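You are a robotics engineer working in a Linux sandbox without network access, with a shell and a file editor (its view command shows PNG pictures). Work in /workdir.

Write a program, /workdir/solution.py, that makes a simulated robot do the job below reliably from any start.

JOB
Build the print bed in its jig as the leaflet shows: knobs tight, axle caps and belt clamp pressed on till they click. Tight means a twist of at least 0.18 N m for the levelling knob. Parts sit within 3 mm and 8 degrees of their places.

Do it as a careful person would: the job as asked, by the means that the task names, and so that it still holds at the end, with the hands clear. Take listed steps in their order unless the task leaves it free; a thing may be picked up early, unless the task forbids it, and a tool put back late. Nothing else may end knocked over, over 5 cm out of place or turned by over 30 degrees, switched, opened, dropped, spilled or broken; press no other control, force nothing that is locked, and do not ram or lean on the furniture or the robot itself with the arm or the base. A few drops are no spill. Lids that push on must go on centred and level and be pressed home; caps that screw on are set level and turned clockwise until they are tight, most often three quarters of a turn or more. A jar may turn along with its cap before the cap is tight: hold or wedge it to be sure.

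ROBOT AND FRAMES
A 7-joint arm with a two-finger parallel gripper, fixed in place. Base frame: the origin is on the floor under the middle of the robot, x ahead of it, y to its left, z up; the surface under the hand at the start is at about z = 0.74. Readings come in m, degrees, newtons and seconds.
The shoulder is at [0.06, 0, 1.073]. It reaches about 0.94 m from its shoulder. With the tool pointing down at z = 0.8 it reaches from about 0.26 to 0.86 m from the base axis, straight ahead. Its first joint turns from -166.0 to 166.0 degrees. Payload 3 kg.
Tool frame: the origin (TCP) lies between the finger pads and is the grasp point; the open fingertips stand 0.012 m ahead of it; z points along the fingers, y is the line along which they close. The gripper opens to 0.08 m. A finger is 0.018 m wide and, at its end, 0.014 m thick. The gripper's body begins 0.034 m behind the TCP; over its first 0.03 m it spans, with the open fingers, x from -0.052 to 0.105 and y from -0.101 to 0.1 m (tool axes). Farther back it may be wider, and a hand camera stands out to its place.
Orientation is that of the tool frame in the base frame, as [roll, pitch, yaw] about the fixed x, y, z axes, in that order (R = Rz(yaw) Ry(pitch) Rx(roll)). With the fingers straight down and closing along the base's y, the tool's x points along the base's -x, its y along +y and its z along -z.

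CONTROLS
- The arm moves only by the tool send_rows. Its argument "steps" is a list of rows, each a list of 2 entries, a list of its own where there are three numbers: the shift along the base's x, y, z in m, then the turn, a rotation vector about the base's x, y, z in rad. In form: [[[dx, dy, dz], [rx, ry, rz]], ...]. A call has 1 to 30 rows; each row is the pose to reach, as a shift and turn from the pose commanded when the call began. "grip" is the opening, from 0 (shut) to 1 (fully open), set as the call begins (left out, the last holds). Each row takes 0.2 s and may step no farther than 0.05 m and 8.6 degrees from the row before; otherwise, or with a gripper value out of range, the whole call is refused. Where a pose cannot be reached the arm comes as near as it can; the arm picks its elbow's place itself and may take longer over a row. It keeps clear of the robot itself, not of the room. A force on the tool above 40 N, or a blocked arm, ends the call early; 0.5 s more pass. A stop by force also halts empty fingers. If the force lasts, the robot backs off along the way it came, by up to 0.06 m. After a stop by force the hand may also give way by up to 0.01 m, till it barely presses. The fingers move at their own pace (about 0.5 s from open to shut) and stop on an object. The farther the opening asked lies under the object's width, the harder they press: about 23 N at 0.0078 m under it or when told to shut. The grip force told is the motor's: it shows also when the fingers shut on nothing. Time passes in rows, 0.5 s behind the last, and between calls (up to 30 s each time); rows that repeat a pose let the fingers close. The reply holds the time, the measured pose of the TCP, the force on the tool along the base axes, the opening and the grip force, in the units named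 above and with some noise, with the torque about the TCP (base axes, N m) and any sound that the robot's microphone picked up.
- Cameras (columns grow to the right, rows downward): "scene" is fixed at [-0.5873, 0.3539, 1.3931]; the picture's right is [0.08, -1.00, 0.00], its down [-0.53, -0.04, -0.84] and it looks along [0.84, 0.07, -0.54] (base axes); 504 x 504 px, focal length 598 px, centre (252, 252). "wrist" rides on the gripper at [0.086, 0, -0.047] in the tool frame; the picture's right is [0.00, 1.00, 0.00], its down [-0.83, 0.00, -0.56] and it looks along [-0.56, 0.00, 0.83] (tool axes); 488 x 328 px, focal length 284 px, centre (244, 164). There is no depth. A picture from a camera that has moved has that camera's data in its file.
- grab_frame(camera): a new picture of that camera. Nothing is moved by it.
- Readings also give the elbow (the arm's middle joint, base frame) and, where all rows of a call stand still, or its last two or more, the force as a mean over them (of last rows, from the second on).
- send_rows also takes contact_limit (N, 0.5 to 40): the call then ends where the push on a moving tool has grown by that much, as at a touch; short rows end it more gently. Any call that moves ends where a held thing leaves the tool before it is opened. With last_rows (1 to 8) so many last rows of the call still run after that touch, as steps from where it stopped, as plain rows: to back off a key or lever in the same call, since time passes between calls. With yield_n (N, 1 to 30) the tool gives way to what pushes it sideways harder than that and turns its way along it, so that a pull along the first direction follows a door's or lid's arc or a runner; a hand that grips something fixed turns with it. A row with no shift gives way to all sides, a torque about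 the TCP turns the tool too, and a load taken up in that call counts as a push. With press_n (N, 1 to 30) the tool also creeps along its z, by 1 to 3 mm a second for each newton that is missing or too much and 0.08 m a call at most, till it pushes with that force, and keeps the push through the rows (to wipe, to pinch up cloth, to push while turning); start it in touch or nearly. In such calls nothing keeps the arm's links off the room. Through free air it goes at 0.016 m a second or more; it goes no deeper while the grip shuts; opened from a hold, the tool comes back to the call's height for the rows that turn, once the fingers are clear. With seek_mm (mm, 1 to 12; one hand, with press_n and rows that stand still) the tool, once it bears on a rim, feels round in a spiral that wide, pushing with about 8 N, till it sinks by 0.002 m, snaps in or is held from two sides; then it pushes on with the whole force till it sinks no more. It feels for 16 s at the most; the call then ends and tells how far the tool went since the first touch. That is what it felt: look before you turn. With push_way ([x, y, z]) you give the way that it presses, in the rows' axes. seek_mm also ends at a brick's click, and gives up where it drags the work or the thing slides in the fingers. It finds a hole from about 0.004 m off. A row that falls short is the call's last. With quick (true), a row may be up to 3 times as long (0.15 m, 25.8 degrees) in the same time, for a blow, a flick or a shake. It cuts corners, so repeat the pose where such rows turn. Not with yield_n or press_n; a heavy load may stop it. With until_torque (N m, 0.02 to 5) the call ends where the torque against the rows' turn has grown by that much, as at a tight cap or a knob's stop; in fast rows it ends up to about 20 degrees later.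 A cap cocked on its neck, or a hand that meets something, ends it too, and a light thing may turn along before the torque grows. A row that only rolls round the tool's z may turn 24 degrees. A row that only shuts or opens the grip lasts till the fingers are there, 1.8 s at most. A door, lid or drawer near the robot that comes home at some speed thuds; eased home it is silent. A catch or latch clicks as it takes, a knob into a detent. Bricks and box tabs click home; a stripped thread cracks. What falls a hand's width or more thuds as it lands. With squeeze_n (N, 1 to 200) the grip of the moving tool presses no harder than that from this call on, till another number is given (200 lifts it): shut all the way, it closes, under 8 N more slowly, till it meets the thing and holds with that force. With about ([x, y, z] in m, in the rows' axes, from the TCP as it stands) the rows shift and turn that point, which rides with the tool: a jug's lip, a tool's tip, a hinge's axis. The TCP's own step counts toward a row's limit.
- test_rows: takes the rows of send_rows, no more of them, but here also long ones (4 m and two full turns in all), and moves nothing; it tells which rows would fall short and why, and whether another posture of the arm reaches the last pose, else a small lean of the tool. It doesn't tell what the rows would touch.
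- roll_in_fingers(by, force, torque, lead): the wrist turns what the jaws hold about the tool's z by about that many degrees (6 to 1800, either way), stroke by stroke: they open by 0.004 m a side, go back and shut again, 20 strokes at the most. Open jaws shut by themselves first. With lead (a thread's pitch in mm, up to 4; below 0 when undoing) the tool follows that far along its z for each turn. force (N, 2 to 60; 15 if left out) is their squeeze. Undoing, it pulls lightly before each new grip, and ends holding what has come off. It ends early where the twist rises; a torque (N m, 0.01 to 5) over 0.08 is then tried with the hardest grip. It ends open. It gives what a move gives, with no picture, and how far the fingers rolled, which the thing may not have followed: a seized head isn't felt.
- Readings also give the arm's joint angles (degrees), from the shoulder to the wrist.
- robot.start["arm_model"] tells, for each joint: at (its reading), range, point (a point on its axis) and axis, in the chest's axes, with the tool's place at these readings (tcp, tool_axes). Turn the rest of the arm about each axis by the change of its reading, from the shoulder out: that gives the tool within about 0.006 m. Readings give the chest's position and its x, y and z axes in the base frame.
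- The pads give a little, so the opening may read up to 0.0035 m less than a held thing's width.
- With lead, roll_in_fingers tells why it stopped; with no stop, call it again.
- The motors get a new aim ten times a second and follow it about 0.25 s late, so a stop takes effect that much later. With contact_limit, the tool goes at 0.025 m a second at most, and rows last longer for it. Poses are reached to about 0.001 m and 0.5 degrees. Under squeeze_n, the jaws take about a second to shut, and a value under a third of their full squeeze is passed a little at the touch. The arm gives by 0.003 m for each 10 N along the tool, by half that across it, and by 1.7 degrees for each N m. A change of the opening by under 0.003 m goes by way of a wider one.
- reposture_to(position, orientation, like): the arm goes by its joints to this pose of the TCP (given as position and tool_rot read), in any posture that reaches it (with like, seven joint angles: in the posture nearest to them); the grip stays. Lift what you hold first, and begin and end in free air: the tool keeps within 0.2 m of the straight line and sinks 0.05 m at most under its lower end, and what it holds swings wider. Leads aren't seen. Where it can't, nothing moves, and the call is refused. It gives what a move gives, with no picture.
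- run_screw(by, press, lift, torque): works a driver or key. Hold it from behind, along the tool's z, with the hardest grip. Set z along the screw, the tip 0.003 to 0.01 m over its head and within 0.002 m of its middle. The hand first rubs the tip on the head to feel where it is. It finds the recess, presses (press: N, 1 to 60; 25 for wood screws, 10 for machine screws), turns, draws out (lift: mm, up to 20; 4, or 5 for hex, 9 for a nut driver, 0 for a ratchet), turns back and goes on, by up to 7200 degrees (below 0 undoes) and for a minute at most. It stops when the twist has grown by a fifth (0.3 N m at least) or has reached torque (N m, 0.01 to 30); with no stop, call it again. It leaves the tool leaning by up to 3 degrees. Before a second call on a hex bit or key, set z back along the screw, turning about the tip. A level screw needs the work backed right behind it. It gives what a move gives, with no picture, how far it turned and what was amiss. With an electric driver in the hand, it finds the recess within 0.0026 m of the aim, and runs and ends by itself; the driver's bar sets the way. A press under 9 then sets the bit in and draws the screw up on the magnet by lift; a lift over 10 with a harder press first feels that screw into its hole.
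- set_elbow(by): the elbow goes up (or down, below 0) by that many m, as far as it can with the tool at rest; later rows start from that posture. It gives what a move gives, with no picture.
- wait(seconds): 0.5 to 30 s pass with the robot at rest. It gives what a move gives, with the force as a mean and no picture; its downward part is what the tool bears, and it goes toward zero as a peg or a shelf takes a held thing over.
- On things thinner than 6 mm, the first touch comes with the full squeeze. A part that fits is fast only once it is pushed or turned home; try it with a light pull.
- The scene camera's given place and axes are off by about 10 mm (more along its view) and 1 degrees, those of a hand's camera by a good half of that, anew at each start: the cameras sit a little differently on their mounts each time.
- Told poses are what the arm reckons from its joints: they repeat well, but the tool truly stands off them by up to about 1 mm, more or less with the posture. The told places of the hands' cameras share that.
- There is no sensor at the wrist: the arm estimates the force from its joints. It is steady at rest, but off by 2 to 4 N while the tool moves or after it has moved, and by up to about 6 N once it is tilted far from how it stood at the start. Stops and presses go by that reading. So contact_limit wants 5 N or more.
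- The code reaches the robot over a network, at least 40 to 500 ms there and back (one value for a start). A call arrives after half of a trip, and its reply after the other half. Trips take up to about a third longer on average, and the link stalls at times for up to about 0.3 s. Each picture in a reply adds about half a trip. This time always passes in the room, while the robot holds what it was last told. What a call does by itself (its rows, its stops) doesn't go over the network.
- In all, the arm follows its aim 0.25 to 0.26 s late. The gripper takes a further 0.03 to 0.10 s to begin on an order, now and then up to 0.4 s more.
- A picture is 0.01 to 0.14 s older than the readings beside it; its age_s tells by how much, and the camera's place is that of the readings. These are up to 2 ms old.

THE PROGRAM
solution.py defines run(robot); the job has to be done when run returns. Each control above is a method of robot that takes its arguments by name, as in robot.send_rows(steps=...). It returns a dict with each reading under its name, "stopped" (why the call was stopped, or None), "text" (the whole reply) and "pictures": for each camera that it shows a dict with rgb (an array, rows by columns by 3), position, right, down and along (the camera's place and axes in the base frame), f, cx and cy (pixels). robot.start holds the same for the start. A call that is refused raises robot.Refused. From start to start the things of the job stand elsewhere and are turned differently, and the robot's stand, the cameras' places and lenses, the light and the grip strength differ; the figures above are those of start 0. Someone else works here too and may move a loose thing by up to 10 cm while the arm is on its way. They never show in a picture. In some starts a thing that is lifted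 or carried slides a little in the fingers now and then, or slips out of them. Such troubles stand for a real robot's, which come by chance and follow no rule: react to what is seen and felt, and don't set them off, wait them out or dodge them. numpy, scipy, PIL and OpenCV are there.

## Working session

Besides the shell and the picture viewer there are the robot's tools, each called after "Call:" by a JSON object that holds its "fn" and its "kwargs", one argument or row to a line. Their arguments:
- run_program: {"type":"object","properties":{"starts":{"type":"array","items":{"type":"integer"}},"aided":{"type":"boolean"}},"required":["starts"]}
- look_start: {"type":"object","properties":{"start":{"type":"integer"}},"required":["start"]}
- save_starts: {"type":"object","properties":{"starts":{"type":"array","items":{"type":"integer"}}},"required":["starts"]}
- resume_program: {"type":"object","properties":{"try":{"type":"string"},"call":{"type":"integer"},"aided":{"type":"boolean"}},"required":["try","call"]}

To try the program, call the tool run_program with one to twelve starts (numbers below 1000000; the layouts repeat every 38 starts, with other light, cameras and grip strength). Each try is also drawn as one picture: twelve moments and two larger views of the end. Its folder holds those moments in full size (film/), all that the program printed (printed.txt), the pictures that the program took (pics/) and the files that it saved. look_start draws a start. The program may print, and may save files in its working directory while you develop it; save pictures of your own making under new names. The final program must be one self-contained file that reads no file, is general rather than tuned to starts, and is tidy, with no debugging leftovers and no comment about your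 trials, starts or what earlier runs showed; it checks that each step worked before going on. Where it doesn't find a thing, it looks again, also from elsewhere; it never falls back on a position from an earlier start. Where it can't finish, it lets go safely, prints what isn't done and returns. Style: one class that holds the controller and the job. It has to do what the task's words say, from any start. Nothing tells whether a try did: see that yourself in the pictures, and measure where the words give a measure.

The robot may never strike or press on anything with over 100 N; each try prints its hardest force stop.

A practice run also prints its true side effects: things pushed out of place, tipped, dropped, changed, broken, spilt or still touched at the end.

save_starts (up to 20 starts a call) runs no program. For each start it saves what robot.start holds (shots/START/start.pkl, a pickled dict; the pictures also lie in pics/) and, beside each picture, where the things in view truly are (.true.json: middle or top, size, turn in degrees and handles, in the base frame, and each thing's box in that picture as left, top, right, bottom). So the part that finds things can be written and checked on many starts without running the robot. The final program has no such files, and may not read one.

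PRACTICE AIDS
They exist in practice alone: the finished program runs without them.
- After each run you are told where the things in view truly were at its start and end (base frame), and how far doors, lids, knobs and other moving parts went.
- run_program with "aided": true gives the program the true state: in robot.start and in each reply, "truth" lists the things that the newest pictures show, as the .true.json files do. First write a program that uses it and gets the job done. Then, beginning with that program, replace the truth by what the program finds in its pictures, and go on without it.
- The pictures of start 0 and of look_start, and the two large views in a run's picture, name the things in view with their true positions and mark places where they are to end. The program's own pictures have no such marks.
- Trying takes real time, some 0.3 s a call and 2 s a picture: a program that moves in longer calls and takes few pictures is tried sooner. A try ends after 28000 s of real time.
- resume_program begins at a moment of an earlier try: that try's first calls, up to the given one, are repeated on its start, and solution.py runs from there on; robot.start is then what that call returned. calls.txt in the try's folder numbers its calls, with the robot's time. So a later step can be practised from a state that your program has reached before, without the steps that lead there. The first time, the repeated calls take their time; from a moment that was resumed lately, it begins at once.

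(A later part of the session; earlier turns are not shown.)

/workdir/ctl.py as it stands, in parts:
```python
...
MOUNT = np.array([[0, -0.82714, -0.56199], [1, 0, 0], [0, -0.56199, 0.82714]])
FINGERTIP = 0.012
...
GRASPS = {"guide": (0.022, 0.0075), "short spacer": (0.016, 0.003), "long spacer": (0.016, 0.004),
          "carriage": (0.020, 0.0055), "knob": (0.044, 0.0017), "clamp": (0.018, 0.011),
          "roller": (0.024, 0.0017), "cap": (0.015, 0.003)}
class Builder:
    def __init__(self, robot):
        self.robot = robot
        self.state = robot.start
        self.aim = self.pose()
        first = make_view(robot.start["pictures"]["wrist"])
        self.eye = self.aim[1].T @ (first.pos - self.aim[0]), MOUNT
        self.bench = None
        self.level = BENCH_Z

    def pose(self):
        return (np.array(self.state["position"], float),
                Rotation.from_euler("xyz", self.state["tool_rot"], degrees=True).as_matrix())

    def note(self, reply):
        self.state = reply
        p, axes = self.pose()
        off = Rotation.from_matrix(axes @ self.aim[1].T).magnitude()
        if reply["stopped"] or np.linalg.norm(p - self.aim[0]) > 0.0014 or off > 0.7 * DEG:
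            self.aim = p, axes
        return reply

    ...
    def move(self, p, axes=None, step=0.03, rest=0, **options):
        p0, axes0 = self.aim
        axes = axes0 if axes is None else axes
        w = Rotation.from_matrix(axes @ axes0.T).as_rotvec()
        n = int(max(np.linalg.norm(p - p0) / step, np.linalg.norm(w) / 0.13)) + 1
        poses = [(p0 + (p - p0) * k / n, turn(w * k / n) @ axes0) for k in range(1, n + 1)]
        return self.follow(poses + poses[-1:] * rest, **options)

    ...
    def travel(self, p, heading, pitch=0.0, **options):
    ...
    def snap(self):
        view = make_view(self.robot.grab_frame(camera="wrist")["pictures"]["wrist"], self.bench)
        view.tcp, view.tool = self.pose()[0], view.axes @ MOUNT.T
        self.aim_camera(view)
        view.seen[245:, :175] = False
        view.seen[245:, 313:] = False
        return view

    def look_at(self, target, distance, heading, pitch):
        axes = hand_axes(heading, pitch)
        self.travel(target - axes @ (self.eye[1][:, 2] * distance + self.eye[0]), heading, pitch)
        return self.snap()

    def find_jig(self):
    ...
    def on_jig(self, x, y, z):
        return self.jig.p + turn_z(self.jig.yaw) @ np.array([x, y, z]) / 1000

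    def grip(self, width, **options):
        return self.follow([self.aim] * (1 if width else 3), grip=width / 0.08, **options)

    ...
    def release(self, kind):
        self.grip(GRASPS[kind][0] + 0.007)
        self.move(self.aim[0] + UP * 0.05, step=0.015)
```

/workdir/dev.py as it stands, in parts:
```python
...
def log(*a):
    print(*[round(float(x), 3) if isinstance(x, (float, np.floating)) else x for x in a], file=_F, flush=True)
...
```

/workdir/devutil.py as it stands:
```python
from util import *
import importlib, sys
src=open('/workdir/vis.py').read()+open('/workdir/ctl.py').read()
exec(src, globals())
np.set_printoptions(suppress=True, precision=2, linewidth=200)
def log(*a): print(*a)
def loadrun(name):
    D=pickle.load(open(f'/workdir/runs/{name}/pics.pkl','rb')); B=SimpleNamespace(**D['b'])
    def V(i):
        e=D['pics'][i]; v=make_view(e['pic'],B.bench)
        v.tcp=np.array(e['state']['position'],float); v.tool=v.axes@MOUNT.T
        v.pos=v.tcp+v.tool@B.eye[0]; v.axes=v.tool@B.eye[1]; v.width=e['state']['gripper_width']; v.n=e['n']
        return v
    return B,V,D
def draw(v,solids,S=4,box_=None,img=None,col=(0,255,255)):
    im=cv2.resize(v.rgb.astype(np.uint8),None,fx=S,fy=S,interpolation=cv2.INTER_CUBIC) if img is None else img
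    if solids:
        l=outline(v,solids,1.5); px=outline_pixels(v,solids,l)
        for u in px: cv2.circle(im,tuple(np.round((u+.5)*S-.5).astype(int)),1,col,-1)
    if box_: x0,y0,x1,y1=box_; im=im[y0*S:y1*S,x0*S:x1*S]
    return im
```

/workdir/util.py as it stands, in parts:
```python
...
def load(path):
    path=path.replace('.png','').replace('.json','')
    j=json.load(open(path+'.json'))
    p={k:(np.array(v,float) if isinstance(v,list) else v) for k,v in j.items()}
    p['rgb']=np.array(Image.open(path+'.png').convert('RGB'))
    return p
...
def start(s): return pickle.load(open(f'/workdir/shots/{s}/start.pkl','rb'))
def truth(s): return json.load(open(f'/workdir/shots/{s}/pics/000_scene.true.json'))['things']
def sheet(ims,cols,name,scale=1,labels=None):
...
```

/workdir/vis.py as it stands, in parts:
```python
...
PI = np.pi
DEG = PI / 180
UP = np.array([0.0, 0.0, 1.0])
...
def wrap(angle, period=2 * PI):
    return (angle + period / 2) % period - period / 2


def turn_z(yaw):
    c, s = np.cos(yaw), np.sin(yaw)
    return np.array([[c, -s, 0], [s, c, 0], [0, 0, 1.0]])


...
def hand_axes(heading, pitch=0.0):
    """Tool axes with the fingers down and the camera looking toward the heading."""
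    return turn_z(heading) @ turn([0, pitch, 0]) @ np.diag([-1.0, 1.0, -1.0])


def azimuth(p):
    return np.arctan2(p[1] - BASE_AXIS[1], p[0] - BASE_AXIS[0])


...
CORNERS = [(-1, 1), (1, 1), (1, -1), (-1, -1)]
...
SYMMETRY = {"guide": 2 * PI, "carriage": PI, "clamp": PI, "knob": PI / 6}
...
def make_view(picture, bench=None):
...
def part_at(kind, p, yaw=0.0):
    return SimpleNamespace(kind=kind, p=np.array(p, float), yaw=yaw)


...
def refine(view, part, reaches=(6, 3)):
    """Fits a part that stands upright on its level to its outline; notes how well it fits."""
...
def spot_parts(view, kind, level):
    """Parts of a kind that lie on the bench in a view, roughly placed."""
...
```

```bash
cd /workdir && python - <<'E'
from util import *
for t in truth(0): print(t['name'],t['centre'][:2],end='; ')
E
cat > exp.py <<'E'
def sound(b): return [l for l in b.state["text"].split("\n") if "sound" in l.lower()]
def pick(b, kind, p, heading=None):
    width, tip = GRASPS[kind]
    heading = azimuth(p) if heading is None else heading
    part = part_at(kind, [p[0], p[1], b.level])
    b.travel(part.p + UP * (0.17 if kind == "carriage" else 0.085), heading, grip=1.0)
    view = b.snap()
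    part = refine(view, min(spot_parts(view, kind, b.level), key=lambda q: np.linalg.norm(q.p - part.p)))
    log("seen", kind, part.p, part.yaw / DEG, part.fit)
    if kind == "knob":
        heading += wrap(part.yaw + PI / 12 - heading, PI / 6)
    elif kind in SYMMETRY:
        heading += wrap(part.yaw + PI / 2 - heading, PI)
    at = part.p + UP * (tip + FINGERTIP) + turn_z(part.yaw) @ [0, 0.012 * (kind == "guide"), 0]
    b.move(at + UP * 0.025, hand_axes(heading), grip=(width + 0.010) / 0.08)
    b.move(at, step=0.005, contact_limit=10, rest=1)
    b.snap()
    b.grip(0)
    p, axes = b.pose()
    view = b.snap(); view.seen[:] = True
    p2 = refine(view, part, (8, 4, 3)) if kind not in ("roller", "carriage") else part
    log("inhand", axes.T @ (p2.p - part.p) * 1000, (p2.yaw - part.yaw) / DEG, p2.fit)
    b.held = axes.T @ (p2.p - p), axes.T @ turn_z(p2.yaw)
    if kind in ("roller", "carriage"): b.held[0][1] = 0
    log("held", b.held[0] * 1000, b.state["gripper_width"])
    b.move(b.aim[0] + UP * 0.03, step=0.01)
def put(b, kind, x, y, entry, seat, heading, off=(0,0), press=10):
    axes = hand_axes(heading)
    at = b.on_jig(x, y, 0) - axes @ b.held[0] + axes@np.array([off[0],off[1],0])/1000
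    h = lambda: (b.pose()[0] - at) * 1000
    b.travel(at + UP * (entry + 15) / 1000, heading); b.snap()
    b.move(at + UP * (entry + 3) / 1000, step=.006, rest=1); b.snap()
    log("before", kind, h())
    b.move(at + UP * (seat - 3) / 1000, step=0.003, contact_limit=8)
    log("after", kind, h())
    if h()[2] > entry - 4:
        b.snap()
        b.note(b.robot.send_rows(steps=[[[0,0,0],[0,0,0]]]*3, press_n=press, seek_mm=3)); b.aim = b.pose()
        log("sought", kind, h())
        if h()[2] > seat + 1.5:
            b.move(np.r_[b.aim[0][:2], at[2] + (seat - 3) / 1000], step=0.003, contact_limit=8)
            log("after2", kind, h())
    b.snap()
    return h
def main(b):
    b.find_jig(); H=b.jig.yaw+PI/2
    pick(b,"guide",[.008,.651],heading=(-173+90+180)*DEG)
    p=b.aim[0].copy(); b.travel(p, 10*DEG); b.move(p-UP*.031,step=.003,contact_limit=8); b.release("guide")
    pick(b,"guide",[.02,.64],heading=190*DEG)
    put(b,"guide",-70,80.5,47.5,9.5,H); b.release("guide"); b.snap()
    pick(b,"short spacer",[.101,.449]); put(b,"short spacer",-70,70,47.5,13.5,H); b.release("short spacer"); b.snap()
    for p,(x,y),o,hd in zip([[.091,.389],[.204,.281],[.25,.221]],CORNERS[1:],[(0,0),(2,1.5),(-1.2,0)],[None,0.1,None]):
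        pick(b,"long spacer",p,hd); put(b,"long spacer",70*x,70*y,47.5,9.5,H,o); b.release("long spacer"); b.snap()
    pick(b,"carriage",[.174,.558],heading=121*DEG); put(b,"carriage",0,0,47.5,27.5,H); b.release("carriage"); b.snap()
    pick(b,"knob",[.413,.062]); h=put(b,"knob",70,-70,47.5,31,H)
E
cat vis.py ctl.py dev.py exp.py > solution.py
```

```text
cable guide [0.008, 0.651]; long spacer [0.25, 0.221]; long spacer [0.091, 0.389]; long spacer [0.204, 0.281]; short spacer [0.101, 0.449]; bed carriage [0.174, 0.558]; rail roller [0.727, 0.355]; rail roller [0.571, 0.315]; rail roller [0.175, 0.308]; rail roller [0.42, 0.264]; levelling knob [0.413, 0.062]; axle cap [0.707, 0.224]; levelling knob [0.399, 0.174]; axle cap [0.574, 0.139]; levelling knob [0.486, 0.189]; axle cap [0.365, 0.22]; 
```

Call:
{"fn": "run_program", "kwargs": {
  "starts": [0],
  "aided": true
}}

```text
start 0: the program ran to its end; ended at 212 s after 146 calls; force stops 0; side effects: pb knob0 is still touched; picture: runs/008_start0/film.png
truly, at the start (base frame, m): cable guide middle [0.008, 0.651, 0.748], turned -173.0 degrees; long spacer middle [0.25, 0.221, 0.749], turned 15.0 degrees; long spacer middle [0.091, 0.389, 0.749], turned 160.0 degrees; long spacer middle [0.204, 0.281, 0.749], turned 150.0 degrees; short spacer middle [0.101, 0.449, 0.747], turned 71.0 degrees; bed carriage middle [0.174, 0.558, 0.755], turned -149.0 degrees; rail roller middle [0.727, 0.355, 0.745], turned -81.0 degrees; rail roller middle [0.571, 0.315, 0.745], turned 126.0 degrees; rail roller middle [0.175, 0.308, 0.745], turned -128.0 degrees; rail roller middle [0.42, 0.264, 0.745], turned 39.0 degrees; levelling knob middle [0.413, 0.062, 0.745], turned -144.0 degrees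; axle cap middle [0.707, 0.224, 0.747], turned 107.0 degrees; levelling knob middle [0.399, 0.174, 0.745], turned 123.0 degrees; axle cap middle [0.574, 0.139, 0.747], turned -55.0 degrees; levelling knob middle [0.486, 0.189, 0.745], turned 58.0 degrees; axle cap middle [0.365, 0.22, 0.747], turned -57.0 degrees
truly, at the end (base frame, m): cable guide middle [0.359, 0.514, 0.758], turned -45.0 degrees; long spacer middle [0.25, 0.221, 0.749], turned 15.0 degrees; long spacer middle [0.352, 0.309, 0.759], turned -171.0 degrees; short spacer middle [0.352, 0.507, 0.761], turned 31.0 degrees; bed carriage middle [0.352, 0.408, 0.783], turned 135.0 degrees; rail roller middle [0.175, 0.308, 0.745], turned -128.0 degrees; rail roller middle [0.42, 0.264, 0.745], turned 39.0 degrees; levelling knob middle [0.352, 0.309, 0.782], turned -121.0 degrees; levelling knob middle [0.399, 0.174, 0.745], turned 123.0 degrees; axle cap middle [0.574, 0.139, 0.747], turned -55.0 degrees; levelling knob middle [0.486, 0.189, 0.745], turned 58.0 degrees; axle cap middle [0.365, 0.22, 0.747], turned -57.0 degrees; levelling knob middle [0.598, 0.426, 0.745], turned -16.0 degrees; heated bed middle [0.352, 0.408, 0.767], turned -45.0 degrees; clamp holder middle [0.653, 0.179, 0.746], turned -45.0 degrees; leaflet middle [0.489, 0.719, 0.873], turned -45.0 degrees
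```

```bash
cd /workdir && cat > short.sh <<'E'
#!/bin/bash
sed -e 's/the force on the tool changed by as much as was asked.*/CONTACT/' -e "s/{'steps': //" -e 's/mean force: \[[^]]*\]//' -e "s/'contact_limit'/cl/" -e 's/send_r //' -e 's/000000*[0-9]}/}/' -e 's/9999999*[0-9]*}/}/' "$@"
E
chmod +x short.sh; ./short.sh runs/008_start0/log.txt | grep -v picture | awk '!/^  #/ || /press_n|seek/' | cut -c1-420
```

```text
jig [ 351.77  408.78  740.05 -784.1    -2.39    3.13    7.17   -3.22   -3.21   10.82] 1.0
seen guide [0.01 0.65 0.74] 187.448 1.0
inhand [-0.12  0.28 -0.  ] 1.006 0.872
held [-11.95   0.34  19.87] 0.021
seen guide [0.04 0.64 0.74] 101.108 0.875
inhand [1.95 0.38 0.  ] -0.205 0.83
held [14.12  0.04 19.08] 0.021
before guide [ 0.44 -0.17 50.58]
after guide [ 0.04 -0.07  9.98]
seen short spacer [0.1  0.45 0.74] 0.0 0.966
inhand [-0.18  0.08  0.  ] 0.0 0.757
held [-0.63  0.02 14.85] 0.015
before short spacer [-0.11 -0.12 50.5 ]
after short spacer [ 0.29  0.48 13.8 ]
seen long spacer [0.09 0.39 0.74] 0.0 0.954
inhand [ 0.25 -0.19 -0.  ] 0.0 0.759
held [ 1.01  0.2  15.05] 0.015
before long spacer [ 0.48  1.22 50.4 ]
after long spacer [ 0.68  1.32 47.8 ]
  #75 (3, [0, 0, 0]), 'press_n': 10, 'seek_mm': 3} -> [0.4513, 0.4098, 0.765] F[0.2, 0.4, 0.2] w0.0151  the tool went since the first touch: [-0.0009, -0.001, -0.0375] stopped in row 3: it sank and bears again, or is held from two sides; the commanded pose is now the measured one
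sought long spacer [-0.32  0.32  9.9 ]
seen long spacer [0.2  0.28 0.74] 0.0 0.985
inhand [-0.13 -0.11  0.  ] 0.0 0.889
held [ 0.67 -0.05 16.05] 0.015
before long spacer [ 0.24  0.36 50.8 ]
after long spacer [ 0.04  0.26 48.2 ]
  #94 (3, [0, 0, 0]), 'press_n': 10, 'seek_mm': 3} -> [0.3512, 0.3095, 0.7663] F[-0.6, 1.6, -0.2] w0.0154  the tool went since the first touch: [0.0012, -0.0006, -0.0379] stopped in row 3: it sank and bears again, or is held from two sides; the commanded pose is now the measured one
sought long spacer [ 1.34 -0.44 10.2 ]
seen long spacer [0.25 0.22 0.74] -0.0 0.969
inhand [0.1  0.24 0.  ] -0.0 0.973
held [ 0.42 -0.51 67.95] 0.0
before long spacer [ 0.35 -0.16 50.9 ]
after long spacer [0.55 0.14 7.5 ]
seen carriage [0.22 0.62 0.74] 32.762 0.981
inhand [0. 0. 0.] 0.0 0.981
held [ 0.04  0.   18.56] 0.02
before carriage [ 0.5   0.39 51.  ]
after carriage [ 0.1   0.29 28.1 ]
seen knob [0.41 0.06 0.74] 6.461 0.977
inhand [-0.21 -0.07 -0.  ] 0.042 0.858
held [-0.31  0.01 13.55] 0.043
before knob [ 0.32 -0.75 50.4 ]
after knob [ 0.32 -0.55 36.6 ]
real 234.953
```

```bash
cd /workdir && ./short.sh runs/008_start0/log.txt | grep -v picture | awk '/#(2[0-9]|9[5-9]|10[0-9]|11[0-9]|14[0-9]) /' | cut -c1-330; for n in 100 101 102; do grep -A14 -- "--- $n " runs/008_start0/full.txt | grep -E "joint angles|tool_rot"; done
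```

```text
  #20 (4, [0.0, 0.0, 30.0])} -> [0.009, 0.6394, 0.7892] F[-0.5, -0.3, -0.2] w0.0213
  #21 (20, [0.0, 0.0, 0.0])} -> [0.0097, 0.6397, 0.7898] F[-0.7, -0.1, 1.7] w0.0 
  #22 (11, [0.0, 0.0, -31.0]), cl: 8} -> [0.0097, 0.6397, 0.7899] F[-1.5, -0.5, 0.8] w0.0 stopped in row 1: the held thing left the tool; the commanded pose is now the measured one
  #23 (1, [0.0, 0.0, 0.0]), 'grip': 0.3625} -> [0.0097, 0.6396, 0.7898] F[-1.5, -0.6, 0.7] w0.029 
  #24 (4, [0.0, 0.0, 50.0])} -> [0.0099, 0.6393, 0.8399] F[-1.7, 0.2, -1.4] w0.029
  #25 (20, [8.2, 0.2, 5.1]), 'grip': 1.0} -> [0.0184, 0.6394, 0.8446] F[0.0, 0.0, -0.8] w0.08
  #26 (9, [2.1, 0.1, -20.0]), 'grip': 1.0} -> [0.0199, 0.6394, 0.825] F[0.0, 0.6, -0.2] w0.08 
  #28 (2, [3.2, 1.8, -40.5]), 'grip': 0.4} -> [0.0236, 0.6422, 0.7843] F[-0.5, 0.3, 0.0] w0.0319
  #29 (7, [0.0, 0.0, -25.0]), cl: 10} -> [0.0231, 0.6414, 0.7591] F[0.4, 1.0, 0.9] w0.0319
  #96 (1, [0.0, 0.0, 0.0]), 'grip': 0.2875} -> [0.3512, 0.3096, 0.7662] F[-0.3, 1.4, -1.0] w0.0234 
  #97 (4, [0.0, 0.0, 50.0])} -> [0.3514, 0.3096, 0.8161] F[1.0, 0.6, -0.7] w0.0234
  #99 (10, [-101.2, -88.5, 8.7]), 'grip': 1.0} -> [0.2503, 0.2217, 0.825] F[-0.6, -0.1, 0.1] w0.0796 
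  #101 (2, [0.4, -0.6, -44.0]), 'grip': 0.325} -> [0.2507, 0.221, 0.8115] F[-0.4, 0.7, -1.3] w0.0256 out of reach, approached as far as the arm can: row 1 (row 1: joint 4 at its end (1 is at the shoulder); short by 0.008 m and 0.0 degrees)
  #102 (13, [-0.3, -0.6, -55.5]), cl: 10} -> [0.2503, 0.221, 0.8079] F[-1.4, 0.6, -1.2] w0.0256 out of reach, approached as far as the arm can: row 2 (row 2: the arm would meet the robot's body; short by 0.006 m and 0.0 degrees)
  #104 (3, [0.0, 0.0, 0.0]), 'grip': 0.0} -> [0.2504, 0.221, 0.808] F[-1.5, 0.5, -1.4] w0.0 
  #106 (4, [0.0, 0.0, 30.0])} -> [0.2511, 0.221, 0.8386] F[-0.4, 1.6, -2.6] w0.0
  #107 (9, [3.3, 189.2, 32.6])} -> [0.2539, 0.4101, 0.8711] F[-0.7, 1.4, -0.6] w0.0 
  #109 (4, [0.0, 0.0, -12.0])} -> [0.2539, 0.41, 0.8589] F[0.0, 0.2, -0.5] w0.0
  #111 (15, [0.0, 0.0, -44.0]), cl: 8} -> [0.2541, 0.4103, 0.8155] F[-0.6, 0.2, -1.0] w0.0
  #113 (1, [0.0, 0.0, 0.0]), 'grip': 0.2875} -> [0.254, 0.4102, 0.8156] F[-0.9, 0.4, -0.9] w0.0229 
  #114 (4, [0.0, 0.0, 50.0])} -> [0.2533, 0.4096, 0.8651] F[0.3, 0.2, -1.2] w0.0229
  #116 (12, [-79.6, 147.8, 45.5]), 'grip': 1.0} -> [0.174, 0.5576, 0.911] F[0.8, 1.0, 0.4] w0.08 
  #118 (6, [49.6, 62.4, -127.5]), 'grip': 0.375} -> [0.2242, 0.6201, 0.7834] F[-0.6, 1.2, -1.4] w0.0295
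  #119 (7, [0.0, 0.0, -25.0]), cl: 10} -> [0.224, 0.6206, 0.7585] F[1.1, -0.3, 0.6] w0.0295
  #140 (4, [0.0, 0.0, 30.0])} -> [0.4133, 0.0617, 0.7835] F[0.1, 1.0, -1.2] w0.0426
  #141 (15, [-61.7, 247.4, 32.4])} -> [0.3522, 0.3093, 0.8163] F[0.7, 0.7, 0.2] w0.0426 
  #143 (4, [0.0, 0.0, -12.0])} -> [0.352, 0.3088, 0.804] F[-0.5, 1.1, -1.0] w0.0426
  #145 (8, [0.0, 0.0, -22.5]), cl: 8} -> [0.352, 0.309, 0.7902] F[-1.8, 0.0, -0.1] w0.0426 stopped in row 7: CONTACT
tool_rot: [179.7, -0.1, -130.6]
joint angles: [120.1, -2.5, -76.7, 173.8, -17.4, 7.3, 11.3]
tool_rot: [179.7, -0.1, -130.6]
joint angles: [120.1, -2.5, -76.7, 173.8, -17.4, 7.3, 11.3]
tool_rot: [179.6, -0.1, -130.5]
joint angles: [144.2, -1.9, -99.7, 173.8, -13.9, 6.3, 8.9]
```

```bash
cd /workdir && python - <<'E'
import re
t=open('runs/008_start0/full.txt').read().split('--- ')[1:]
last=None
for e in t:
    m=re.search(r'joint angles: (.*)',e)
    if m:
        j=eval(m.group(1))
        if last is None or abs(j[2]-last[2])>3 or abs(j[0]-last[0])>8: print(e.split()[0],re.search(r'position: (.*)',e).group(1),j)
        last=j
from util import *
s=start(0); print(s['arm_model'])
E
```

```text
1 [0.3325, 0.3899, 1.0055] [47.8, 0.5, 6.7, 125.7, 1.6, 68.7, 6.0]
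5 [0.363, 0.305, 0.9286] [42.7, -6.2, 2.5, 149.9, 0.4, 36.3, -0.1]
9 [0.2492, 0.4181, 0.9289] [56.1, -1.9, 9.6, 144.6, 0.5, 37.1, 20.3]
11 [0.3776, 0.3781, 0.9165] [46.2, 5.4, 4.7, 137.2, -8.4, 39.0, -72.3]
13 [0.0078, 0.651, 0.8247] [83.9, 37.9, 11.6, 103.0, -11.3, 40.2, 4.5]
21 [0.0097, 0.6397, 0.7898] [98.5, 39.8, -4.1, 105.2, 4.5, 35.2, 81.7]
25 [0.0184, 0.6394, 0.8446] [72.8, 35.7, 22.3, 106.1, -19.3, 41.9, -46.5]
26 [0.0199, 0.6394, 0.825] [67.0, 39.8, 28.4, 105.3, -27.4, 41.7, -79.2]
28 [0.0236, 0.6422, 0.7843] [69.3, 44.5, 25.3, 103.4, -28.8, 38.6, -80.0]
34 [0.333, 0.5373, 0.8449] [61.0, 28.1, 2.1, 115.7, -2.3, 36.3, 4.1]
44 [0.1009, 0.4483, 0.8253] [69.2, 13.2, 14.0, 146.6, -8.5, 20.8, 6.3]
46 [0.1005, 0.449, 0.7801] [73.9, 21.1, 8.6, 144.9, -11.9, 14.5, 8.6]
52 [0.351, 0.5074, 0.8174] [59.3, 29.2, 0.8, 119.1, -0.4, 31.9, 15.1]
61 [0.0903, 0.3877, 0.8251] [67.0, 6.5, 16.9, 157.9, -6.9, 15.9, 5.4]
63 [0.0917, 0.3895, 0.7808] [71.6, 16.0, 9.7, 155.4, -17.7, 9.1, 13.0]
64 [0.0916, 0.3898, 0.7551] [77.2, 21.2, 4.1, 154.0, -18.3, 4.9, 13.7]
68 [0.0913, 0.3893, 0.7856] [72.5, 14.9, 9.5, 155.9, -15.0, 9.6, 11.0]
69 [0.4522, 0.4107, 0.8174] [47.1, 27.2, -0.7, 123.0, 0.7, 30.0, 0.5]
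80 [0.2038, 0.2806, 0.825] [58.8, -2.3, 4.5, 170.8, 2.1, 11.3, 55.4]
82 [0.204, 0.2808, 0.7807] [62.5, 10.1, -0.6, 168.6, -3.7, 1.2, 59.8]
88 [0.3501, 0.31, 0.8189] [52.4, 11.2, -4.9, 151.4, 3.5, 17.2, -0.9]
99 [0.2503, 0.2217, 0.825] [94.9, -7.2, -54.7, 173.6, -27.7, 12.1, 18.2]
101 [0.2507, 0.221, 0.8115] [120.1, -2.5, -76.7, 173.8, -17.4, 7.3, 11.3]
102 [0.2503, 0.221, 0.8079] [144.2, -1.9, -99.7, 173.8, -13.9, 6.3, 8.9]
106 [0.2511, 0.221, 0.8386] [99.9, -15.3, -64.6, 172.3, -42.6, 19.9, 27.7]
107 [0.2539, 0.4101, 0.8711] [127.3, 12.3, -59.8, 145.5, 21.7, 30.3, 4.1]
109 [0.2539, 0.41, 0.8589] [124.1, 14.7, -55.9, 145.3, 25.9, 29.2, 1.1]
111 [0.2541, 0.4103, 0.8155] [114.2, 22.1, -43.7, 143.4, 37.9, 25.4, -7.5]
114 [0.2533, 0.4096, 0.8651] [125.8, 13.4, -57.9, 145.6, 23.7, 29.6, 2.6]
116 [0.174, 0.5576, 0.911] [115.9, 20.6, -38.2, 122.1, 18.7, 43.2, -55.3]
118 [0.2242, 0.6201, 0.7834] [100.3, 44.8, -26.5, 103.4, 30.3, 39.1, -66.5]
124 [0.3525, 0.4087, 0.8219] [105.8, 29.5, -47.4, 133.7, 42.5, 32.9, -20.6]
128 [0.3519, 0.4091, 0.7867] [101.5, 34.3, -41.7, 132.1, 49.0, 30.0, -24.8]
131 [0.3524, 0.408, 0.8366] [107.6, 27.3, -49.6, 134.6, 39.7, 33.3, -18.7]
133 [0.4131, 0.0615, 0.825] [83.7, 9.2, -66.3, 161.7, 29.5, 17.0, -21.0]
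135 [0.4142, 0.0614, 0.778] [56.2, 19.0, -33.8, 156.7, 53.5, 12.7, -50.5]
136 [0.4134, 0.0621, 0.7536] [50.6, 24.4, -26.4, 153.4, 64.9, 11.5, -59.6]
140 [0.4133, 0.0617, 0.7835] [58.7, 18.0, -36.5, 157.4, 51.5, 13.3, -48.7]
141 [0.3522, 0.3093, 0.8163] [83.9, 14.6, -32.7, 150.0, 23.8, 19.5, -15.4]
143 [0.352, 0.3088, 0.804] [81.6, 16.8, -29.6, 149.4, 27.3, 18.1, -18.0]
145 [0.352, 0.309, 0.7902] [78.8, 19.4, -26.0, 148.5, 30.7, 16.4, -20.6]
{'at': [37.94, -12.12, 0.22, 145.96, 0.05, 46.15, 38.08], 'range': [[-164.0, 164.0], [-99.0, 99.0], [-164.0, 164.0], [6.0, 174.0], [-164.0, 164.0], [-33.0, 179.0], [-209.0, 119.0]], 'point': [[0.06, 0.0, 0.0], [0.06, 0.0, 0.0], [0.0077, -0.0408, 0.309], [0.0711, 0.009, 0.3263], [0.3339, 0.2153, 0.1198], [0.3339, 0.2153, 0.1198], [0.4032, 0.2696, 0.0128]], 'axis': [[0.0, 0.0, 1.0], [-0.6148, 0.7887, 0.0], [-0.1656, -0.1291, 0.9777], [-0.6177, 0.7864, -0.0008], [0.5675, 0.4451, -0.6927], [-0.6172, 0.7868, -0.0002], [0.0001, -0.0001, -1.0]], 'slides': [False, False, False, False, False, False, False], 'tcp': [0.4032, 0.2696, -0.0872], 'tool_axes': [[-1.0, -0.0005, -0.0001], [-0.0005, 1.0, -0.0001], [0.0001, -0.0001, -1.0]]}
```

```bash
cd /workdir && python - <<'E'
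from util import *
import collections
R=collections.defaultdict(list)
for s in range(38):
    for t in truth(s):
        c=t['centre']; R[t['name']].append(np.hypot(c[0]-.06,c[1]))
for k,v in R.items(): v=np.sort(v); print(k,len(v),np.round(v[:4],3),np.round(v[-5:],3),(v<.32).sum(),(v>.77).sum())
E
python - <<'E'
s=open('/workdir/exp.py').read()
s=s[:s.index('def main')]
open('/workdir/exp0.py','w').write(s)
E
cat exp0.py > exp.py; cat >> exp.py <<'E'
def main(b):
    vars(b).update(_pk.load(open("/workdir/runs/008_start0/pics.pkl","rb"))["b"])
    r=b.robot
    def tr():
        q=r.grab_frame(camera="wrist")
        log([t for t in q.get("truth",[]) if "knob" in t["name"] and t["centre"][2]>.76])
    tr()
    for by,lead in ((360,0.8),(720,0.8),(1800,0.8),(1800,0.8)):
        b.note(r.roll_in_fingers(by=by,force=15,torque=0.25,lead=lead)); log({k:v for k,v in b.state.items() if k not in ("text","pictures","truth","arm_model")}); tr()
    b.aim=b.pose()
    t=r.test_rows(steps=[[[-.15,-.15,0],[0,0,0]]]); log(t)
    t=r.test_rows(steps=[[[0,0,.05],[0,0,0]]]); log(t)
E
python - <<'E'
s=open('/workdir/ctl.py').read()
s=s.replace('''        first = make_view(robot.start["pictures"]["wrist"])
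        self.eye = self.aim[1].T @ (first.pos - self.aim[0]), MOUNT
''','''        self.eye = np.array([0.086, 0, -0.047]), MOUNT
''')
open('/workdir/ctl.py','w').write(s)
E
cat vis.py ctl.py dev.py exp.py > solution.py
```

```text
cable guide 38 [0.389 0.414 0.437 0.447] [0.787 0.79  0.817 0.821 0.83 ] 0 6
long spacer 114 [0.249 0.255 0.291 0.313] [0.758 0.77  0.778 0.803 0.81 ] 6 4
short spacer 38 [0.323 0.356 0.38  0.409] [0.751 0.794 0.801 0.81  0.831] 0 4
bed carriage 38 [0.499 0.499 0.57  0.6  ] [0.799 0.807 0.829 0.83  0.857] 0 8
rail roller 152 [0.289 0.291 0.296 0.3  ] [0.793 0.798 0.821 0.821 0.868] 8 8
levelling knob 114 [0.307 0.314 0.34  0.35 ] [0.78  0.789 0.799 0.817 0.859] 2 8
axle cap 114 [0.284 0.302 0.308 0.308] [0.787 0.807 0.83  0.832 0.849] 6 6
```

Call:
{"fn": "resume_program", "kwargs": {
  "try": "008_start0",
  "call": 146,
  "aided": true
}}

```text
start 0: the program ran to its end; ended at 385 s after 11 calls; force stops 0; side effects: none; picture: runs/009_start0/film.png
truly, at the start (base frame, m): cable guide middle [0.008, 0.651, 0.748], turned -173.0 degrees; long spacer middle [0.25, 0.221, 0.749], turned 15.0 degrees; long spacer middle [0.091, 0.389, 0.749], turned 160.0 degrees; long spacer middle [0.204, 0.281, 0.749], turned 150.0 degrees; short spacer middle [0.101, 0.449, 0.747], turned 71.0 degrees; bed carriage middle [0.174, 0.558, 0.755], turned -149.0 degrees; rail roller middle [0.727, 0.355, 0.745], turned -81.0 degrees; rail roller middle [0.571, 0.315, 0.745], turned 126.0 degrees; rail roller middle [0.175, 0.308, 0.745], turned -128.0 degrees; rail roller middle [0.42, 0.264, 0.745], turned 39.0 degrees; levelling knob middle [0.413, 0.062, 0.745], turned -144.0 degrees; axle cap middle [0.707, 0.224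, 0.747], turned 107.0 degrees; levelling knob middle [0.399, 0.174, 0.745], turned 123.0 degrees; axle cap middle [0.574, 0.139, 0.747], turned -55.0 degrees; levelling knob middle [0.486, 0.189, 0.745], turned 58.0 degrees; axle cap middle [0.365, 0.22, 0.747], turned -57.0 degrees
truly, at the end (base frame, m): cable guide middle [0.36, 0.515, 0.758], turned -46.0 degrees; long spacer middle [0.25, 0.221, 0.749], turned 15.0 degrees; long spacer middle [0.351, 0.31, 0.759], turned -171.0 degrees; short spacer middle [0.354, 0.508, 0.761], turned 31.0 degrees; bed carriage middle [0.352, 0.409, 0.783], turned 135.0 degrees; rail roller middle [0.175, 0.308, 0.745], turned -128.0 degrees; rail roller middle [0.42, 0.264, 0.745], turned 39.0 degrees; levelling knob middle [0.351, 0.31, 0.777], turned -167.0 degrees; levelling knob middle [0.399, 0.174, 0.745], turned 123.0 degrees; axle cap middle [0.574, 0.139, 0.747], turned -55.0 degrees; levelling knob middle [0.486, 0.189, 0.745], turned 58.0 degrees; axle cap middle [0.365, 0.22, 0.747], turned -57.0 degrees; levelling knob middle [0.598, 0.426, 0.745], turned -16.0 degrees; heated bed middle [0.352, 0.409, 0.767], turned -46.0 degrees; clamp holder middle [0.653, 0.179, 0.746], turned -45.0 degrees; leaflet middle [0.489, 0.719, 0.873], turned -45.0 degrees
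```

```bash
cd /workdir && ./short.sh runs/009_start0/log.txt | cut -c1-700; grep -A16 -- "--- 6 " runs/009_start0/full.txt
```

```text
  #1 picture 0
[{'name': 'levelling knob', 'centre': [0.352, 0.309, 0.782], 'size': [0.044, 0.044, 0.01], 'yaw': -121.0, 'tilt': 0, 'foot_top_z': [0.777, 0.787]}]
  #2 roll_i {'by': 360, 'force': 15, 'torque': 0.25, 'lead': 0.8} -> [0.3522, 0.3093, 0.7897] F[-0.1, 0.4, -0.5] w0.0648  fingers rolled: 360.0 strokes: 4
{'stopped': None, 'time_s': 241.0, 'position': [0.3522, 0.3093, 0.7897], 'tool_rot': [179.9, -0.5, -135.2], 'ft_force': [-0.1, 0.4, -0.5], 'mean force': [-0.11, 0.72, -0.63], 'ft_torque': [-0.08, -0.02, -0.02], 'gripper_width': 0.0648, 'grasp_force': 0.1, 'joint angles': [57.3, 17.0, -8.6, 149.7, 10.8, 14.2, -6.1], 'elbow': [0.1621, 0.1368, 1.3509], 'chest position': [0.0, -0.0001, 1.0728], 'chest axes': [[1.0, 0.0, 0.0], [0.0, 1.0, 0.0], [0.0, 0.0, 1.0]], 'fingers rolled': 360.0, 'strokes': 4}
  #3 picture 1
[{'name': 'levelling knob', 'centre': [0.352, 0.309, 0.781], 'size': [0.044, 0.044, 0.01], 'yaw': -121.0, 'tilt': 0, 'foot_top_z': [0.776, 0.786]}]
  #4 roll_i {'by': 720, 'force': 15, 'torque': 0.25, 'lead': 0.8} -> [0.352, 0.3097, 0.7893] F[0.0, 1.2, -0.7] w0.0646  fingers rolled: 720.0 strokes: 6
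{'stopped': None, 'time_s': 293.8, 'position': [0.352, 0.3097, 0.7893], 'tool_rot': [179.5, -0.8, -135.5], 'ft_force': [0.0, 1.2, -0.7], 'mean force': [-0.09, 1.18, -0.5], 'ft_torque': [-0.14, 0.04, -0.08], 'gripper_width': 0.0646, 'grasp_force': 0.1, 'joint angles': [42.6, 16.9, 3.4, 149.6, -2.0, 14.3, 3.3], 'elbow': [0.1819, 0.1192, 1.3511], 'chest position': [0.0, -0.0001, 1.0728], 'chest axes': [[1.0, 0.0, 0.0], [0.0, 1.0, 0.0], [0.0, 0.0, 1.0]], 'fingers rolled': 720.0, 'strokes': 6}
  #5 picture 2
[{'name': 'levelling knob', 'centre': [0.352, 0.309, 0.779], 'size': [0.044, 0.044, 0.01], 'yaw': -122.0, 'tilt': 0, 'foot_top_z': [0.774, 0.784]}]
  #6 roll_i {'by': 1800, 'force': 15, 'torque': 0.25, 'lead': 0.8} -> [0.352, 0.3088, 0.7893] F[-0.6, 1.9, -1.4] w0.0645  fingers rolled: 1040.0 strokes: 7
{'stopped': None, 'time_s': 359.8, 'position': [0.352, 0.3088, 0.7893], 'tool_rot': [-179.7, 0.2, 84.1], 'ft_force': [-0.6, 1.9, -1.4], 'mean force': [-0.55, 2.2, -1.16], 'ft_torque': [-0.24, 0.02, -0.06], 'gripper_width': 0.0645, 'grasp_force': 0.0, 'joint angles': [78.6, 19.5, -25.9, 148.5, 31.4, 16.5, 119.7], 'elbow': [0.13, 0.165, 1.346], 'chest position': [0.0, -0.0001, 1.0728], 'chest axes': [[1.0, 0.0, 0.0], [0.0, 1.0, 0.0], [0.0, 0.0, 1.0]], 'fingers rolled': 1040.0, 'strokes': 7}
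  #7 picture 3
[{'name': 'levelling knob', 'centre': [0.352, 0.309, 0.777], 'size': [0.044, 0.044, 0.01], 'yaw': -83.0, 'tilt': 0, 'foot_top_z': [0.772, 0.782]}]
  #8 roll_i {'by': 1800, 'force': 15, 'torque': 0.25, 'lead': 0.8} -> [0.352, 0.3097, 0.7887] F[0.5, 2.1, -0.3] w0.0646  fingers rolled: 64.0 strokes: 3 stopped: the twist at the wrist rose to the torque asked for
{'stopped': 'the twist at the wrist rose to the torque asked for', 'time_s': 384.1, 'position': [0.352, 0.3097, 0.7887], 'tool_rot': [-179.8, -0.6, -178.9], 'ft_force': [0.5, 2.1, -0.3], 'mean force': [0.78, 1.78, -0.12], 'ft_torque': [-0.24, -0.05, -0.04], 'gripper_width': 0.0646, 'grasp_force': 0.1, 'joint angles': [53.8, 17.0, -5.6, 149.7, 8.0, 14.1, 39.5], 'elbow': [0.1681, 0.133, 1.3511], 'chest position': [0.0, -0.0001, 1.0728], 'chest axes': [[1.0, 0.0, 0.0], [0.0, 1.0, 0.0], [0.0, 0.0, 1.0]], 'fingers rolled': 64.0, 'strokes': 3}
  #9 picture 4
[{'name': 'levelling knob', 'centre': [0.351, 0.31, 0.777], 'size': [0.044, 0.044, 0.01], 'yaw': -167.0, 'tilt': 0, 'foot_top_z': [0.772, 0.782]}]
{'stopped': None, 'text': 'would fall short: row 1 (row 1: joint 4 at its end (1 is at the shoulder); short by 0.011 m and 0.0 degrees; another posture of the arm reaches the last pose)', 'would fall short': 'row 1 (row 1: joint 4 at its end (1 is at the shoulder); short by 0.011 m and 0.0 degrees; another posture of the arm reaches the last pose)', 'truth': [{'name': 'cable guide', 'centre': [0.36, 0.515, 0.758], 'size': [0.022, 0.043, 0.016], 'yaw': -46.0, 'tilt': 0, 'foot_top_z': [0.75, 0.766]}, {'name': 'long spacer', 'centre': [0.25, 0.221, 0.749], 'size': [0.016, 0.016, 0.018], 'yaw': 15.0, 'tilt': 0, 'foot_top_z': [0.74, 0.758]}, {'name': 'long spacer', 'centre': [0.451, 0.408, 0.759]
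{'stopped': None, 'text': 'every row is in reach', 'every row is in reach': '', 'truth': [{'name': 'cable guide', 'centre': [0.36, 0.515, 0.758], 'size': [0.022, 0.043, 0.016], 'yaw': -46.0, 'tilt': 0, 'foot_top_z': [0.75, 0.766]}, {'name': 'long spacer', 'centre': [0.25, 0.221, 0.749], 'size': [0.016, 0.016, 0.018], 'yaw': 15.0, 'tilt': 0, 'foot_top_z': [0.74, 0.758]}, {'name': 'long spacer', 'centre': [0.451, 0.408, 0.759], 'size': [0.016, 0.016, 0.018], 'yaw': 119.0, 'tilt': 0, 'foot_top_z': [0.75, 0.768]}, {'name': 'long spacer', 'centre': [0.351, 0.31, 0.759], 'size': [0.016, 0.016, 0.018], 'yaw': -171.0, 'tilt': 0, 'foot_top_z': [0.75, 0.768]}, {'name': 'short spacer', 'centre': [0.354
real 262.452
--- 6 roll_in_fingers {'by': 1800, 'force': 15, 'torque': 0.25, 'lead': 0.8}
time_s: 359.8
position: [0.352, 0.3088, 0.7893]
tool_rot: [-179.7, 0.2, 84.1]
ft_force: [-0.6, 1.9, -1.4]
mean force: [-0.55, 2.2, -1.16]
ft_torque: [-0.24, 0.02, -0.06]
gripper_width: 0.0645
grasp_force: 0.0
joint angles: [78.6, 19.5, -25.9, 148.5, 31.4, 16.5, 119.7]
elbow: [0.13, 0.165, 1.346]
chest position: [0.0, -0.0001, 1.0728]
chest axes: [[1.0, 0.0, 0.0], [0.0, 1.0, 0.0], [0.0, 0.0, 1.0]]
fingers rolled: 1040.0
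strokes: 7
--- 7 grab_frame {'camera': 'wrist'}
taken
```

```bash
cd /workdir && tail -13 runs/009_start0/calls.txt; cat exp0.py > exp.py; cat >> exp.py <<'E'
def main(b):
    vars(b).update(_pk.load(open("/workdir/runs/008_start0/pics.pkl","rb"))["b"])
    r=b.robot
    def tr(n,z=.76):
        q=r.grab_frame(camera="wrist")
        log([(t["centre"],t["yaw"],t["tilt"],t["foot_top_z"]) for t in q.get("truth",[]) if n in t["name"] and t["centre"][2]>z])
    for tq in (0.25,0.4,0.6):
        b.note(r.roll_in_fingers(by=180,force=15,torque=tq,lead=.8)); tr("knob")
    b.aim=b.pose(); b.move(b.aim[0]+UP*.05)
    H=b.jig.yaw+PI/2
    b.look_at(b.on_jig(0,0,30),.2,H,0); b.look_at(b.on_jig(0,0,30),.2,H,20*DEG); b.look_at(b.on_jig(0,0,30),.2,H+PI/2,20*DEG)
    def push(h,to):
        for lim in (8,15,22,30):
            b.move(b.aim[0]-UP*(h()[2]-to)/1000,step=.002,contact_limit=lim); log("push",lim,h(),b.state["ft_force"])
            if "click" in b.state["text"]: break
    pick(b,"clamp",[.668,.283],heading=90*DEG); h=put(b,"clamp",0,0,41,32,H); push(h,27); b.release("clamp"); tr("clamp")
    pick(b,"roller",[.571,.315]); put(b,"roller",36,-24,57.5,37.5,H+PI/2); b.release("roller"); tr("roller")
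    pick(b,"roller",[.42,.264]); put(b,"roller",36,24,57.5,37.5,H+PI/2); b.release("roller"); tr("roller")
    pick(b,"cap",[.365,.22]); h=put(b,"cap",36,-24,57.5,48.5,H+PI/2); push(h,43); b.release("cap"); tr("cap")
    pick(b,"cap",[.574,.139]); h=put(b,"cap",36,24,57.5,48.5,H+PI/2,off=(1.5,1)); push(h,43); b.release("cap"); tr("cap")
    b.look_at(b.on_jig(0,0,30),.2,H,0); b.look_at(b.on_jig(0,0,30),.2,H,20*DEG)
E
cat vis.py ctl.py dev.py exp.py > solution.py
```

```text
145 211.6 s send_rows
146 211.8 s grab_frame
147 212.2 s grab_frame
148 241.0 s roll_in_fingers
149 241.2 s grab_frame
150 293.8 s roll_in_fingers
151 294.0 s grab_frame
152 359.8 s roll_in_fingers
153 360.0 s grab_frame
154 384.1 s roll_in_fingers
155 384.4 s grab_frame
156 384.7 s test_rows
157 384.9 s test_rows
```

Call:
{"fn": "resume_program", "kwargs": {
  "try": "009_start0",
  "call": 155,
  "aided": true
}}

```text
start 0: the program ran to its end; ended at 601 s after 115 calls; force stops 3, the hardest at 44 N; side effects: none; picture: runs/010_start0/film.png
truly, at the start (base frame, m): cable guide middle [0.008, 0.651, 0.748], turned -173.0 degrees; long spacer middle [0.25, 0.221, 0.749], turned 15.0 degrees; long spacer middle [0.091, 0.389, 0.749], turned 160.0 degrees; long spacer middle [0.204, 0.281, 0.749], turned 150.0 degrees; short spacer middle [0.101, 0.449, 0.747], turned 71.0 degrees; bed carriage middle [0.174, 0.558, 0.755], turned -149.0 degrees; rail roller middle [0.727, 0.355, 0.745], turned -81.0 degrees; rail roller middle [0.571, 0.315, 0.745], turned 126.0 degrees; rail roller middle [0.175, 0.308, 0.745], turned -128.0 degrees; rail roller middle [0.42, 0.264, 0.745], turned 39.0 degrees; levelling knob middle [0.413, 0.062, 0.745], turned -144.0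 degrees; axle cap middle [0.707, 0.224, 0.747], turned 107.0 degrees; levelling knob middle [0.399, 0.174, 0.745], turned 123.0 degrees; axle cap middle [0.574, 0.139, 0.747], turned -55.0 degrees; levelling knob middle [0.486, 0.189, 0.745], turned 58.0 degrees; axle cap middle [0.365, 0.22, 0.747], turned -57.0 degrees
truly, at the end (base frame, m): cable guide middle [0.36, 0.515, 0.758], turned -45.0 degrees; long spacer middle [0.25, 0.221, 0.749], turned 15.0 degrees; long spacer middle [0.352, 0.31, 0.759], turned -171.0 degrees; short spacer middle [0.353, 0.508, 0.761], turned 31.0 degrees; bed carriage middle [0.353, 0.409, 0.783], turned 134.0 degrees; rail roller middle [0.727, 0.355, 0.745], turned -81.0 degrees; rail roller middle [0.361, 0.366, 0.783], turned -131.0 degrees; rail roller middle [0.175, 0.308, 0.745], turned -128.0 degrees; rail roller middle [0.395, 0.4, 0.783], turned 138.0 degrees; levelling knob middle [0.352, 0.31, 0.777], turned -176.0 degrees; axle cap middle [0.707, 0.224, 0.747], turned 107.0 degrees; levelling knob middle [0.399, 0.174, 0.745], turned 123.0 degrees; axle cap middle [0.395, 0.4, 0.797], turned 65.0 degrees; levelling knob middle [0.486, 0.189, 0.745], turned 58.0 degrees; axle cap middle [0.361, 0.366, 0.797], turned 42.0 degrees; levelling knob middle [0.598, 0.426, 0.745], turned -16.0 degrees
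```

```bash
cd /workdir && ./short.sh runs/010_start0/log.txt | grep -v picture | awk '!/^  #/ || /press_n|roll_i|sound|force on|stopped/' | cut -c1-330; cat > t10.py <<'E'
from devutil import *
B,V,D=loadrun('010_start0'); n=len(D['pics']); print(n)
idx=[3,4,5,6,8,10,11,12,15,17,n-2,n-1]
sheet([D['pics'][i]['pic']['rgb'] for i in idx],3,'a',1,idx)
E
python t10.py
```

```text
  #1 roll_i {'by': 180, 'force': 15, 'torque': 0.25, 'lead': 0.8} -> [0.3519, 0.3098, 0.789] F[0.0, 1.5, -1.5] w0.0645  fingers rolled: 2.0 strokes: 2 stopped: the twist at the wrist rose to the torque asked for
[([0.351, 0.31, 0.777], -168.0, 0, [0.772, 0.782])]
  #3 roll_i {'by': 180, 'force': 15, 'torque': 0.4, 'lead': 0.8} -> [0.3517, 0.3102, 0.7896] F[-0.2, 0.9, -0.4] w0.0646  fingers rolled: 180.0 strokes: 4
[([0.351, 0.31, 0.777], -173.0, 0, [0.772, 0.782])]
  #5 roll_i {'by': 180, 'force': 15, 'torque': 0.6, 'lead': 0.8} -> [0.3522, 0.3098, 0.7903] F[-0.2, 0.5, 0.1] w0.065  fingers rolled: 180.0 strokes: 3
[([0.351, 0.31, 0.777], -177.0, 0, [0.772, 0.782])]
seen clamp [0.67 0.28 0.74] 2.61 1.0
inhand [-0.18 -0.03 -0.  ] 0.478 0.782
held [ 0.47  0.12 22.96] 0.017
before clamp [-0.38  0.77 44.3 ]
  #26 (6, [0.0, 0.0, -15.0]), cl: 8} -> [0.3528, 0.4091, 0.798] F[0.5, 1.3, 1.2] w0.0173 heard: snap stopped in row 6: CONTACT
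after clamp [ 0.62  0.07 35.  ]
  #28 (4, [0.0, 0.0, -8.0]), cl: 8} -> [0.3528, 0.4091, 0.798] F[1.2, 0.3, 0.3] w0.0173 stopped in row 3: CONTACT
push 8 [ 0.62  0.07 35.  ] [1.2, 0.3, 0.3]
  #29 (4, [0.0, 0.0, -8.0]), cl: 15} -> [0.3528, 0.4091, 0.798] F[0.5, 0.6, 0.7] w0.0173 stopped in row 4: CONTACT
push 15 [ 0.62  0.07 35.  ] [0.5, 0.6, 0.7]
push 22 [ 0.52  0.07 34.9 ] [-1.6, -4.7, 19.3]
  #31 (4, [0.0, 0.0, -7.9]), cl: 30} -> [0.3529, 0.4092, 0.796] F[0.0, -1.4, 2.6] w0.0173 stops so far: 1, the hardest at 40 N stopped in row 4: the force on the tool passed its limit at 40 N (the readings are from after the stop); the commanded pose is now the measured one
push 30 [ 0.72  0.17 33.  ] [0.0, -1.4, 2.6]
[([0.352, 0.409, 0.785], -45.0, 0, [0.775, 0.796])]
seen roller [0.57 0.32 0.74] 0.0 1.0
inhand [0. 0. 0.] 0.0 1.0
held [ 0.96  0.   12.76] 0.023
before roller [-0.23  0.36 61.2 ]
  #47 (9, [0.0, 0.0, -26.0]), cl: 8} -> [0.3593, 0.3669, 0.7907] F[0.7, 0.3, 1.5] w0.0231 stops so far: 1, the hardest at 40 N stopped in row 9: CONTACT
after roller [-0.33 -0.14 37.9 ]
[([0.36, 0.366, 0.783], -131.0, 0, [0.778, 0.789])]
seen roller [0.42 0.26 0.74] 0.0 1.0
inhand [0. 0. 0.] 0.0 1.0
held [ 0.26  0.   13.46] 0.023
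before roller [-0.12  0.17 60.5 ]
  #64 (9, [0.0, 0.0, -26.0]), cl: 8} -> [0.3944, 0.4001, 0.7914] F[1.1, 0.3, 0.5] w0.0232 stops so far: 1, the hardest at 40 N stopped in row 9: CONTACT
after roller [ 0.38 -0.43 37.9 ]
[([0.36, 0.367, 0.783], -131.0, 0, [0.778, 0.789]), ([0.395, 0.4, 0.783], 138.0, 0, [0.778, 0.789])]
seen cap [0.36 0.22 0.74] 0.0 1.0
inhand [-0.84  0.96  0.  ] 0.0 0.84
held [-0.78  0.04 15.15] 0.014
before cap [-0.69  0.26 60.9 ]
  #81 (6, [0.0, 0.0, -15.0]), cl: 8} -> [0.3605, 0.3662, 0.8053] F[0.2, 1.2, -0.4] w0.0139 stops so far: 1, the hardest at 40 N stopped in row 6: CONTACT
after cap [-0.39  0.36 50.1 ]
  #83 (4, [0.0, 0.0, -7.1]), cl: 8} -> [0.3605, 0.3664, 0.8041] F[-1.7, 0.5, -1.6] w0.0141 heard: snap stops so far: 1, the hardest at 40 N stopped in row 4: CONTACT
push 8 [-0.39  0.56 48.9 ] [-1.7, 0.5, -1.6]
push 15 [-0.29  0.56 48.7 ] [-4.6, -3.0, 11.8]
push 22 [-0.19  0.56 48.4 ] [-7.4, -7.6, 24.9]
  #86 (3, [0.0, 0.0, -5.4]), cl: 30} -> [0.3607, 0.3669, 0.8021] F[-1.5, 1.0, -0.5] w0.0143 heard: pop stops so far: 2, the hardest at 44 N stopped in row 3: the force on the tool passed its limit at 44 N (the readings are from after the stop); the commanded pose is now the measured one
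push 30 [-0.19  1.06 46.9 ] [-1.5, 1.0, -0.5]
[([0.361, 0.366, 0.797], 42.0, 0, [0.791, 0.804])]
seen cap [0.57 0.14 0.74] 0.0 1.0
inhand [-0.17  0.18  0.  ] -0.0 0.675
held [ 0.08  0.23 15.06] 0.014
before cap [ 0.23 -0.3  60.6 ]
  #103 (6, [0.0, 0.0, -15.0]), cl: 8} -> [0.3947, 0.3995, 0.8057] F[0.7, 1.8, 1.8] w0.0139 stops so far: 2, the hardest at 44 N stopped in row 6: CONTACT
after cap [ 0.03  0.7  50.6 ]
  #105 (4, [0.0, 0.0, -7.6]), cl: 8} -> [0.3946, 0.3996, 0.8045] F[0.4, 2.4, -2.8] w0.0139 heard: snap stops so far: 2, the hardest at 44 N stopped in row 4: CONTACT
push 8 [-0.07  0.8  49.4 ] [0.4, 2.4, -2.8]
push 15 [-0.07  0.9  49.3 ] [-3.5, -0.1, 11.2]
push 22 [-0.07  0.8  48.4 ] [-6.7, -4.4, 25.1]
  #108 (3, [0.0, 0.0, -5.4]), cl: 30} -> [0.3954, 0.4, 0.802] F[-1.0, -0.7, 7.1] w0.0141 heard: pop stops so far: 3, the hardest at 44 N stopped in row 3: the force on the tool passed its limit at 40 N (the readings are from after the stop); the commanded pose is now the measured one
push 30 [ 0.73  1.2  46.9 ] [-1.0, -0.7, 7.1]
[([0.395, 0.4, 0.797], 65.0, 0, [0.791, 0.804]), ([0.361, 0.366, 0.797], 42.0, 0, [0.791, 0.804])]
real 230.845
43
```

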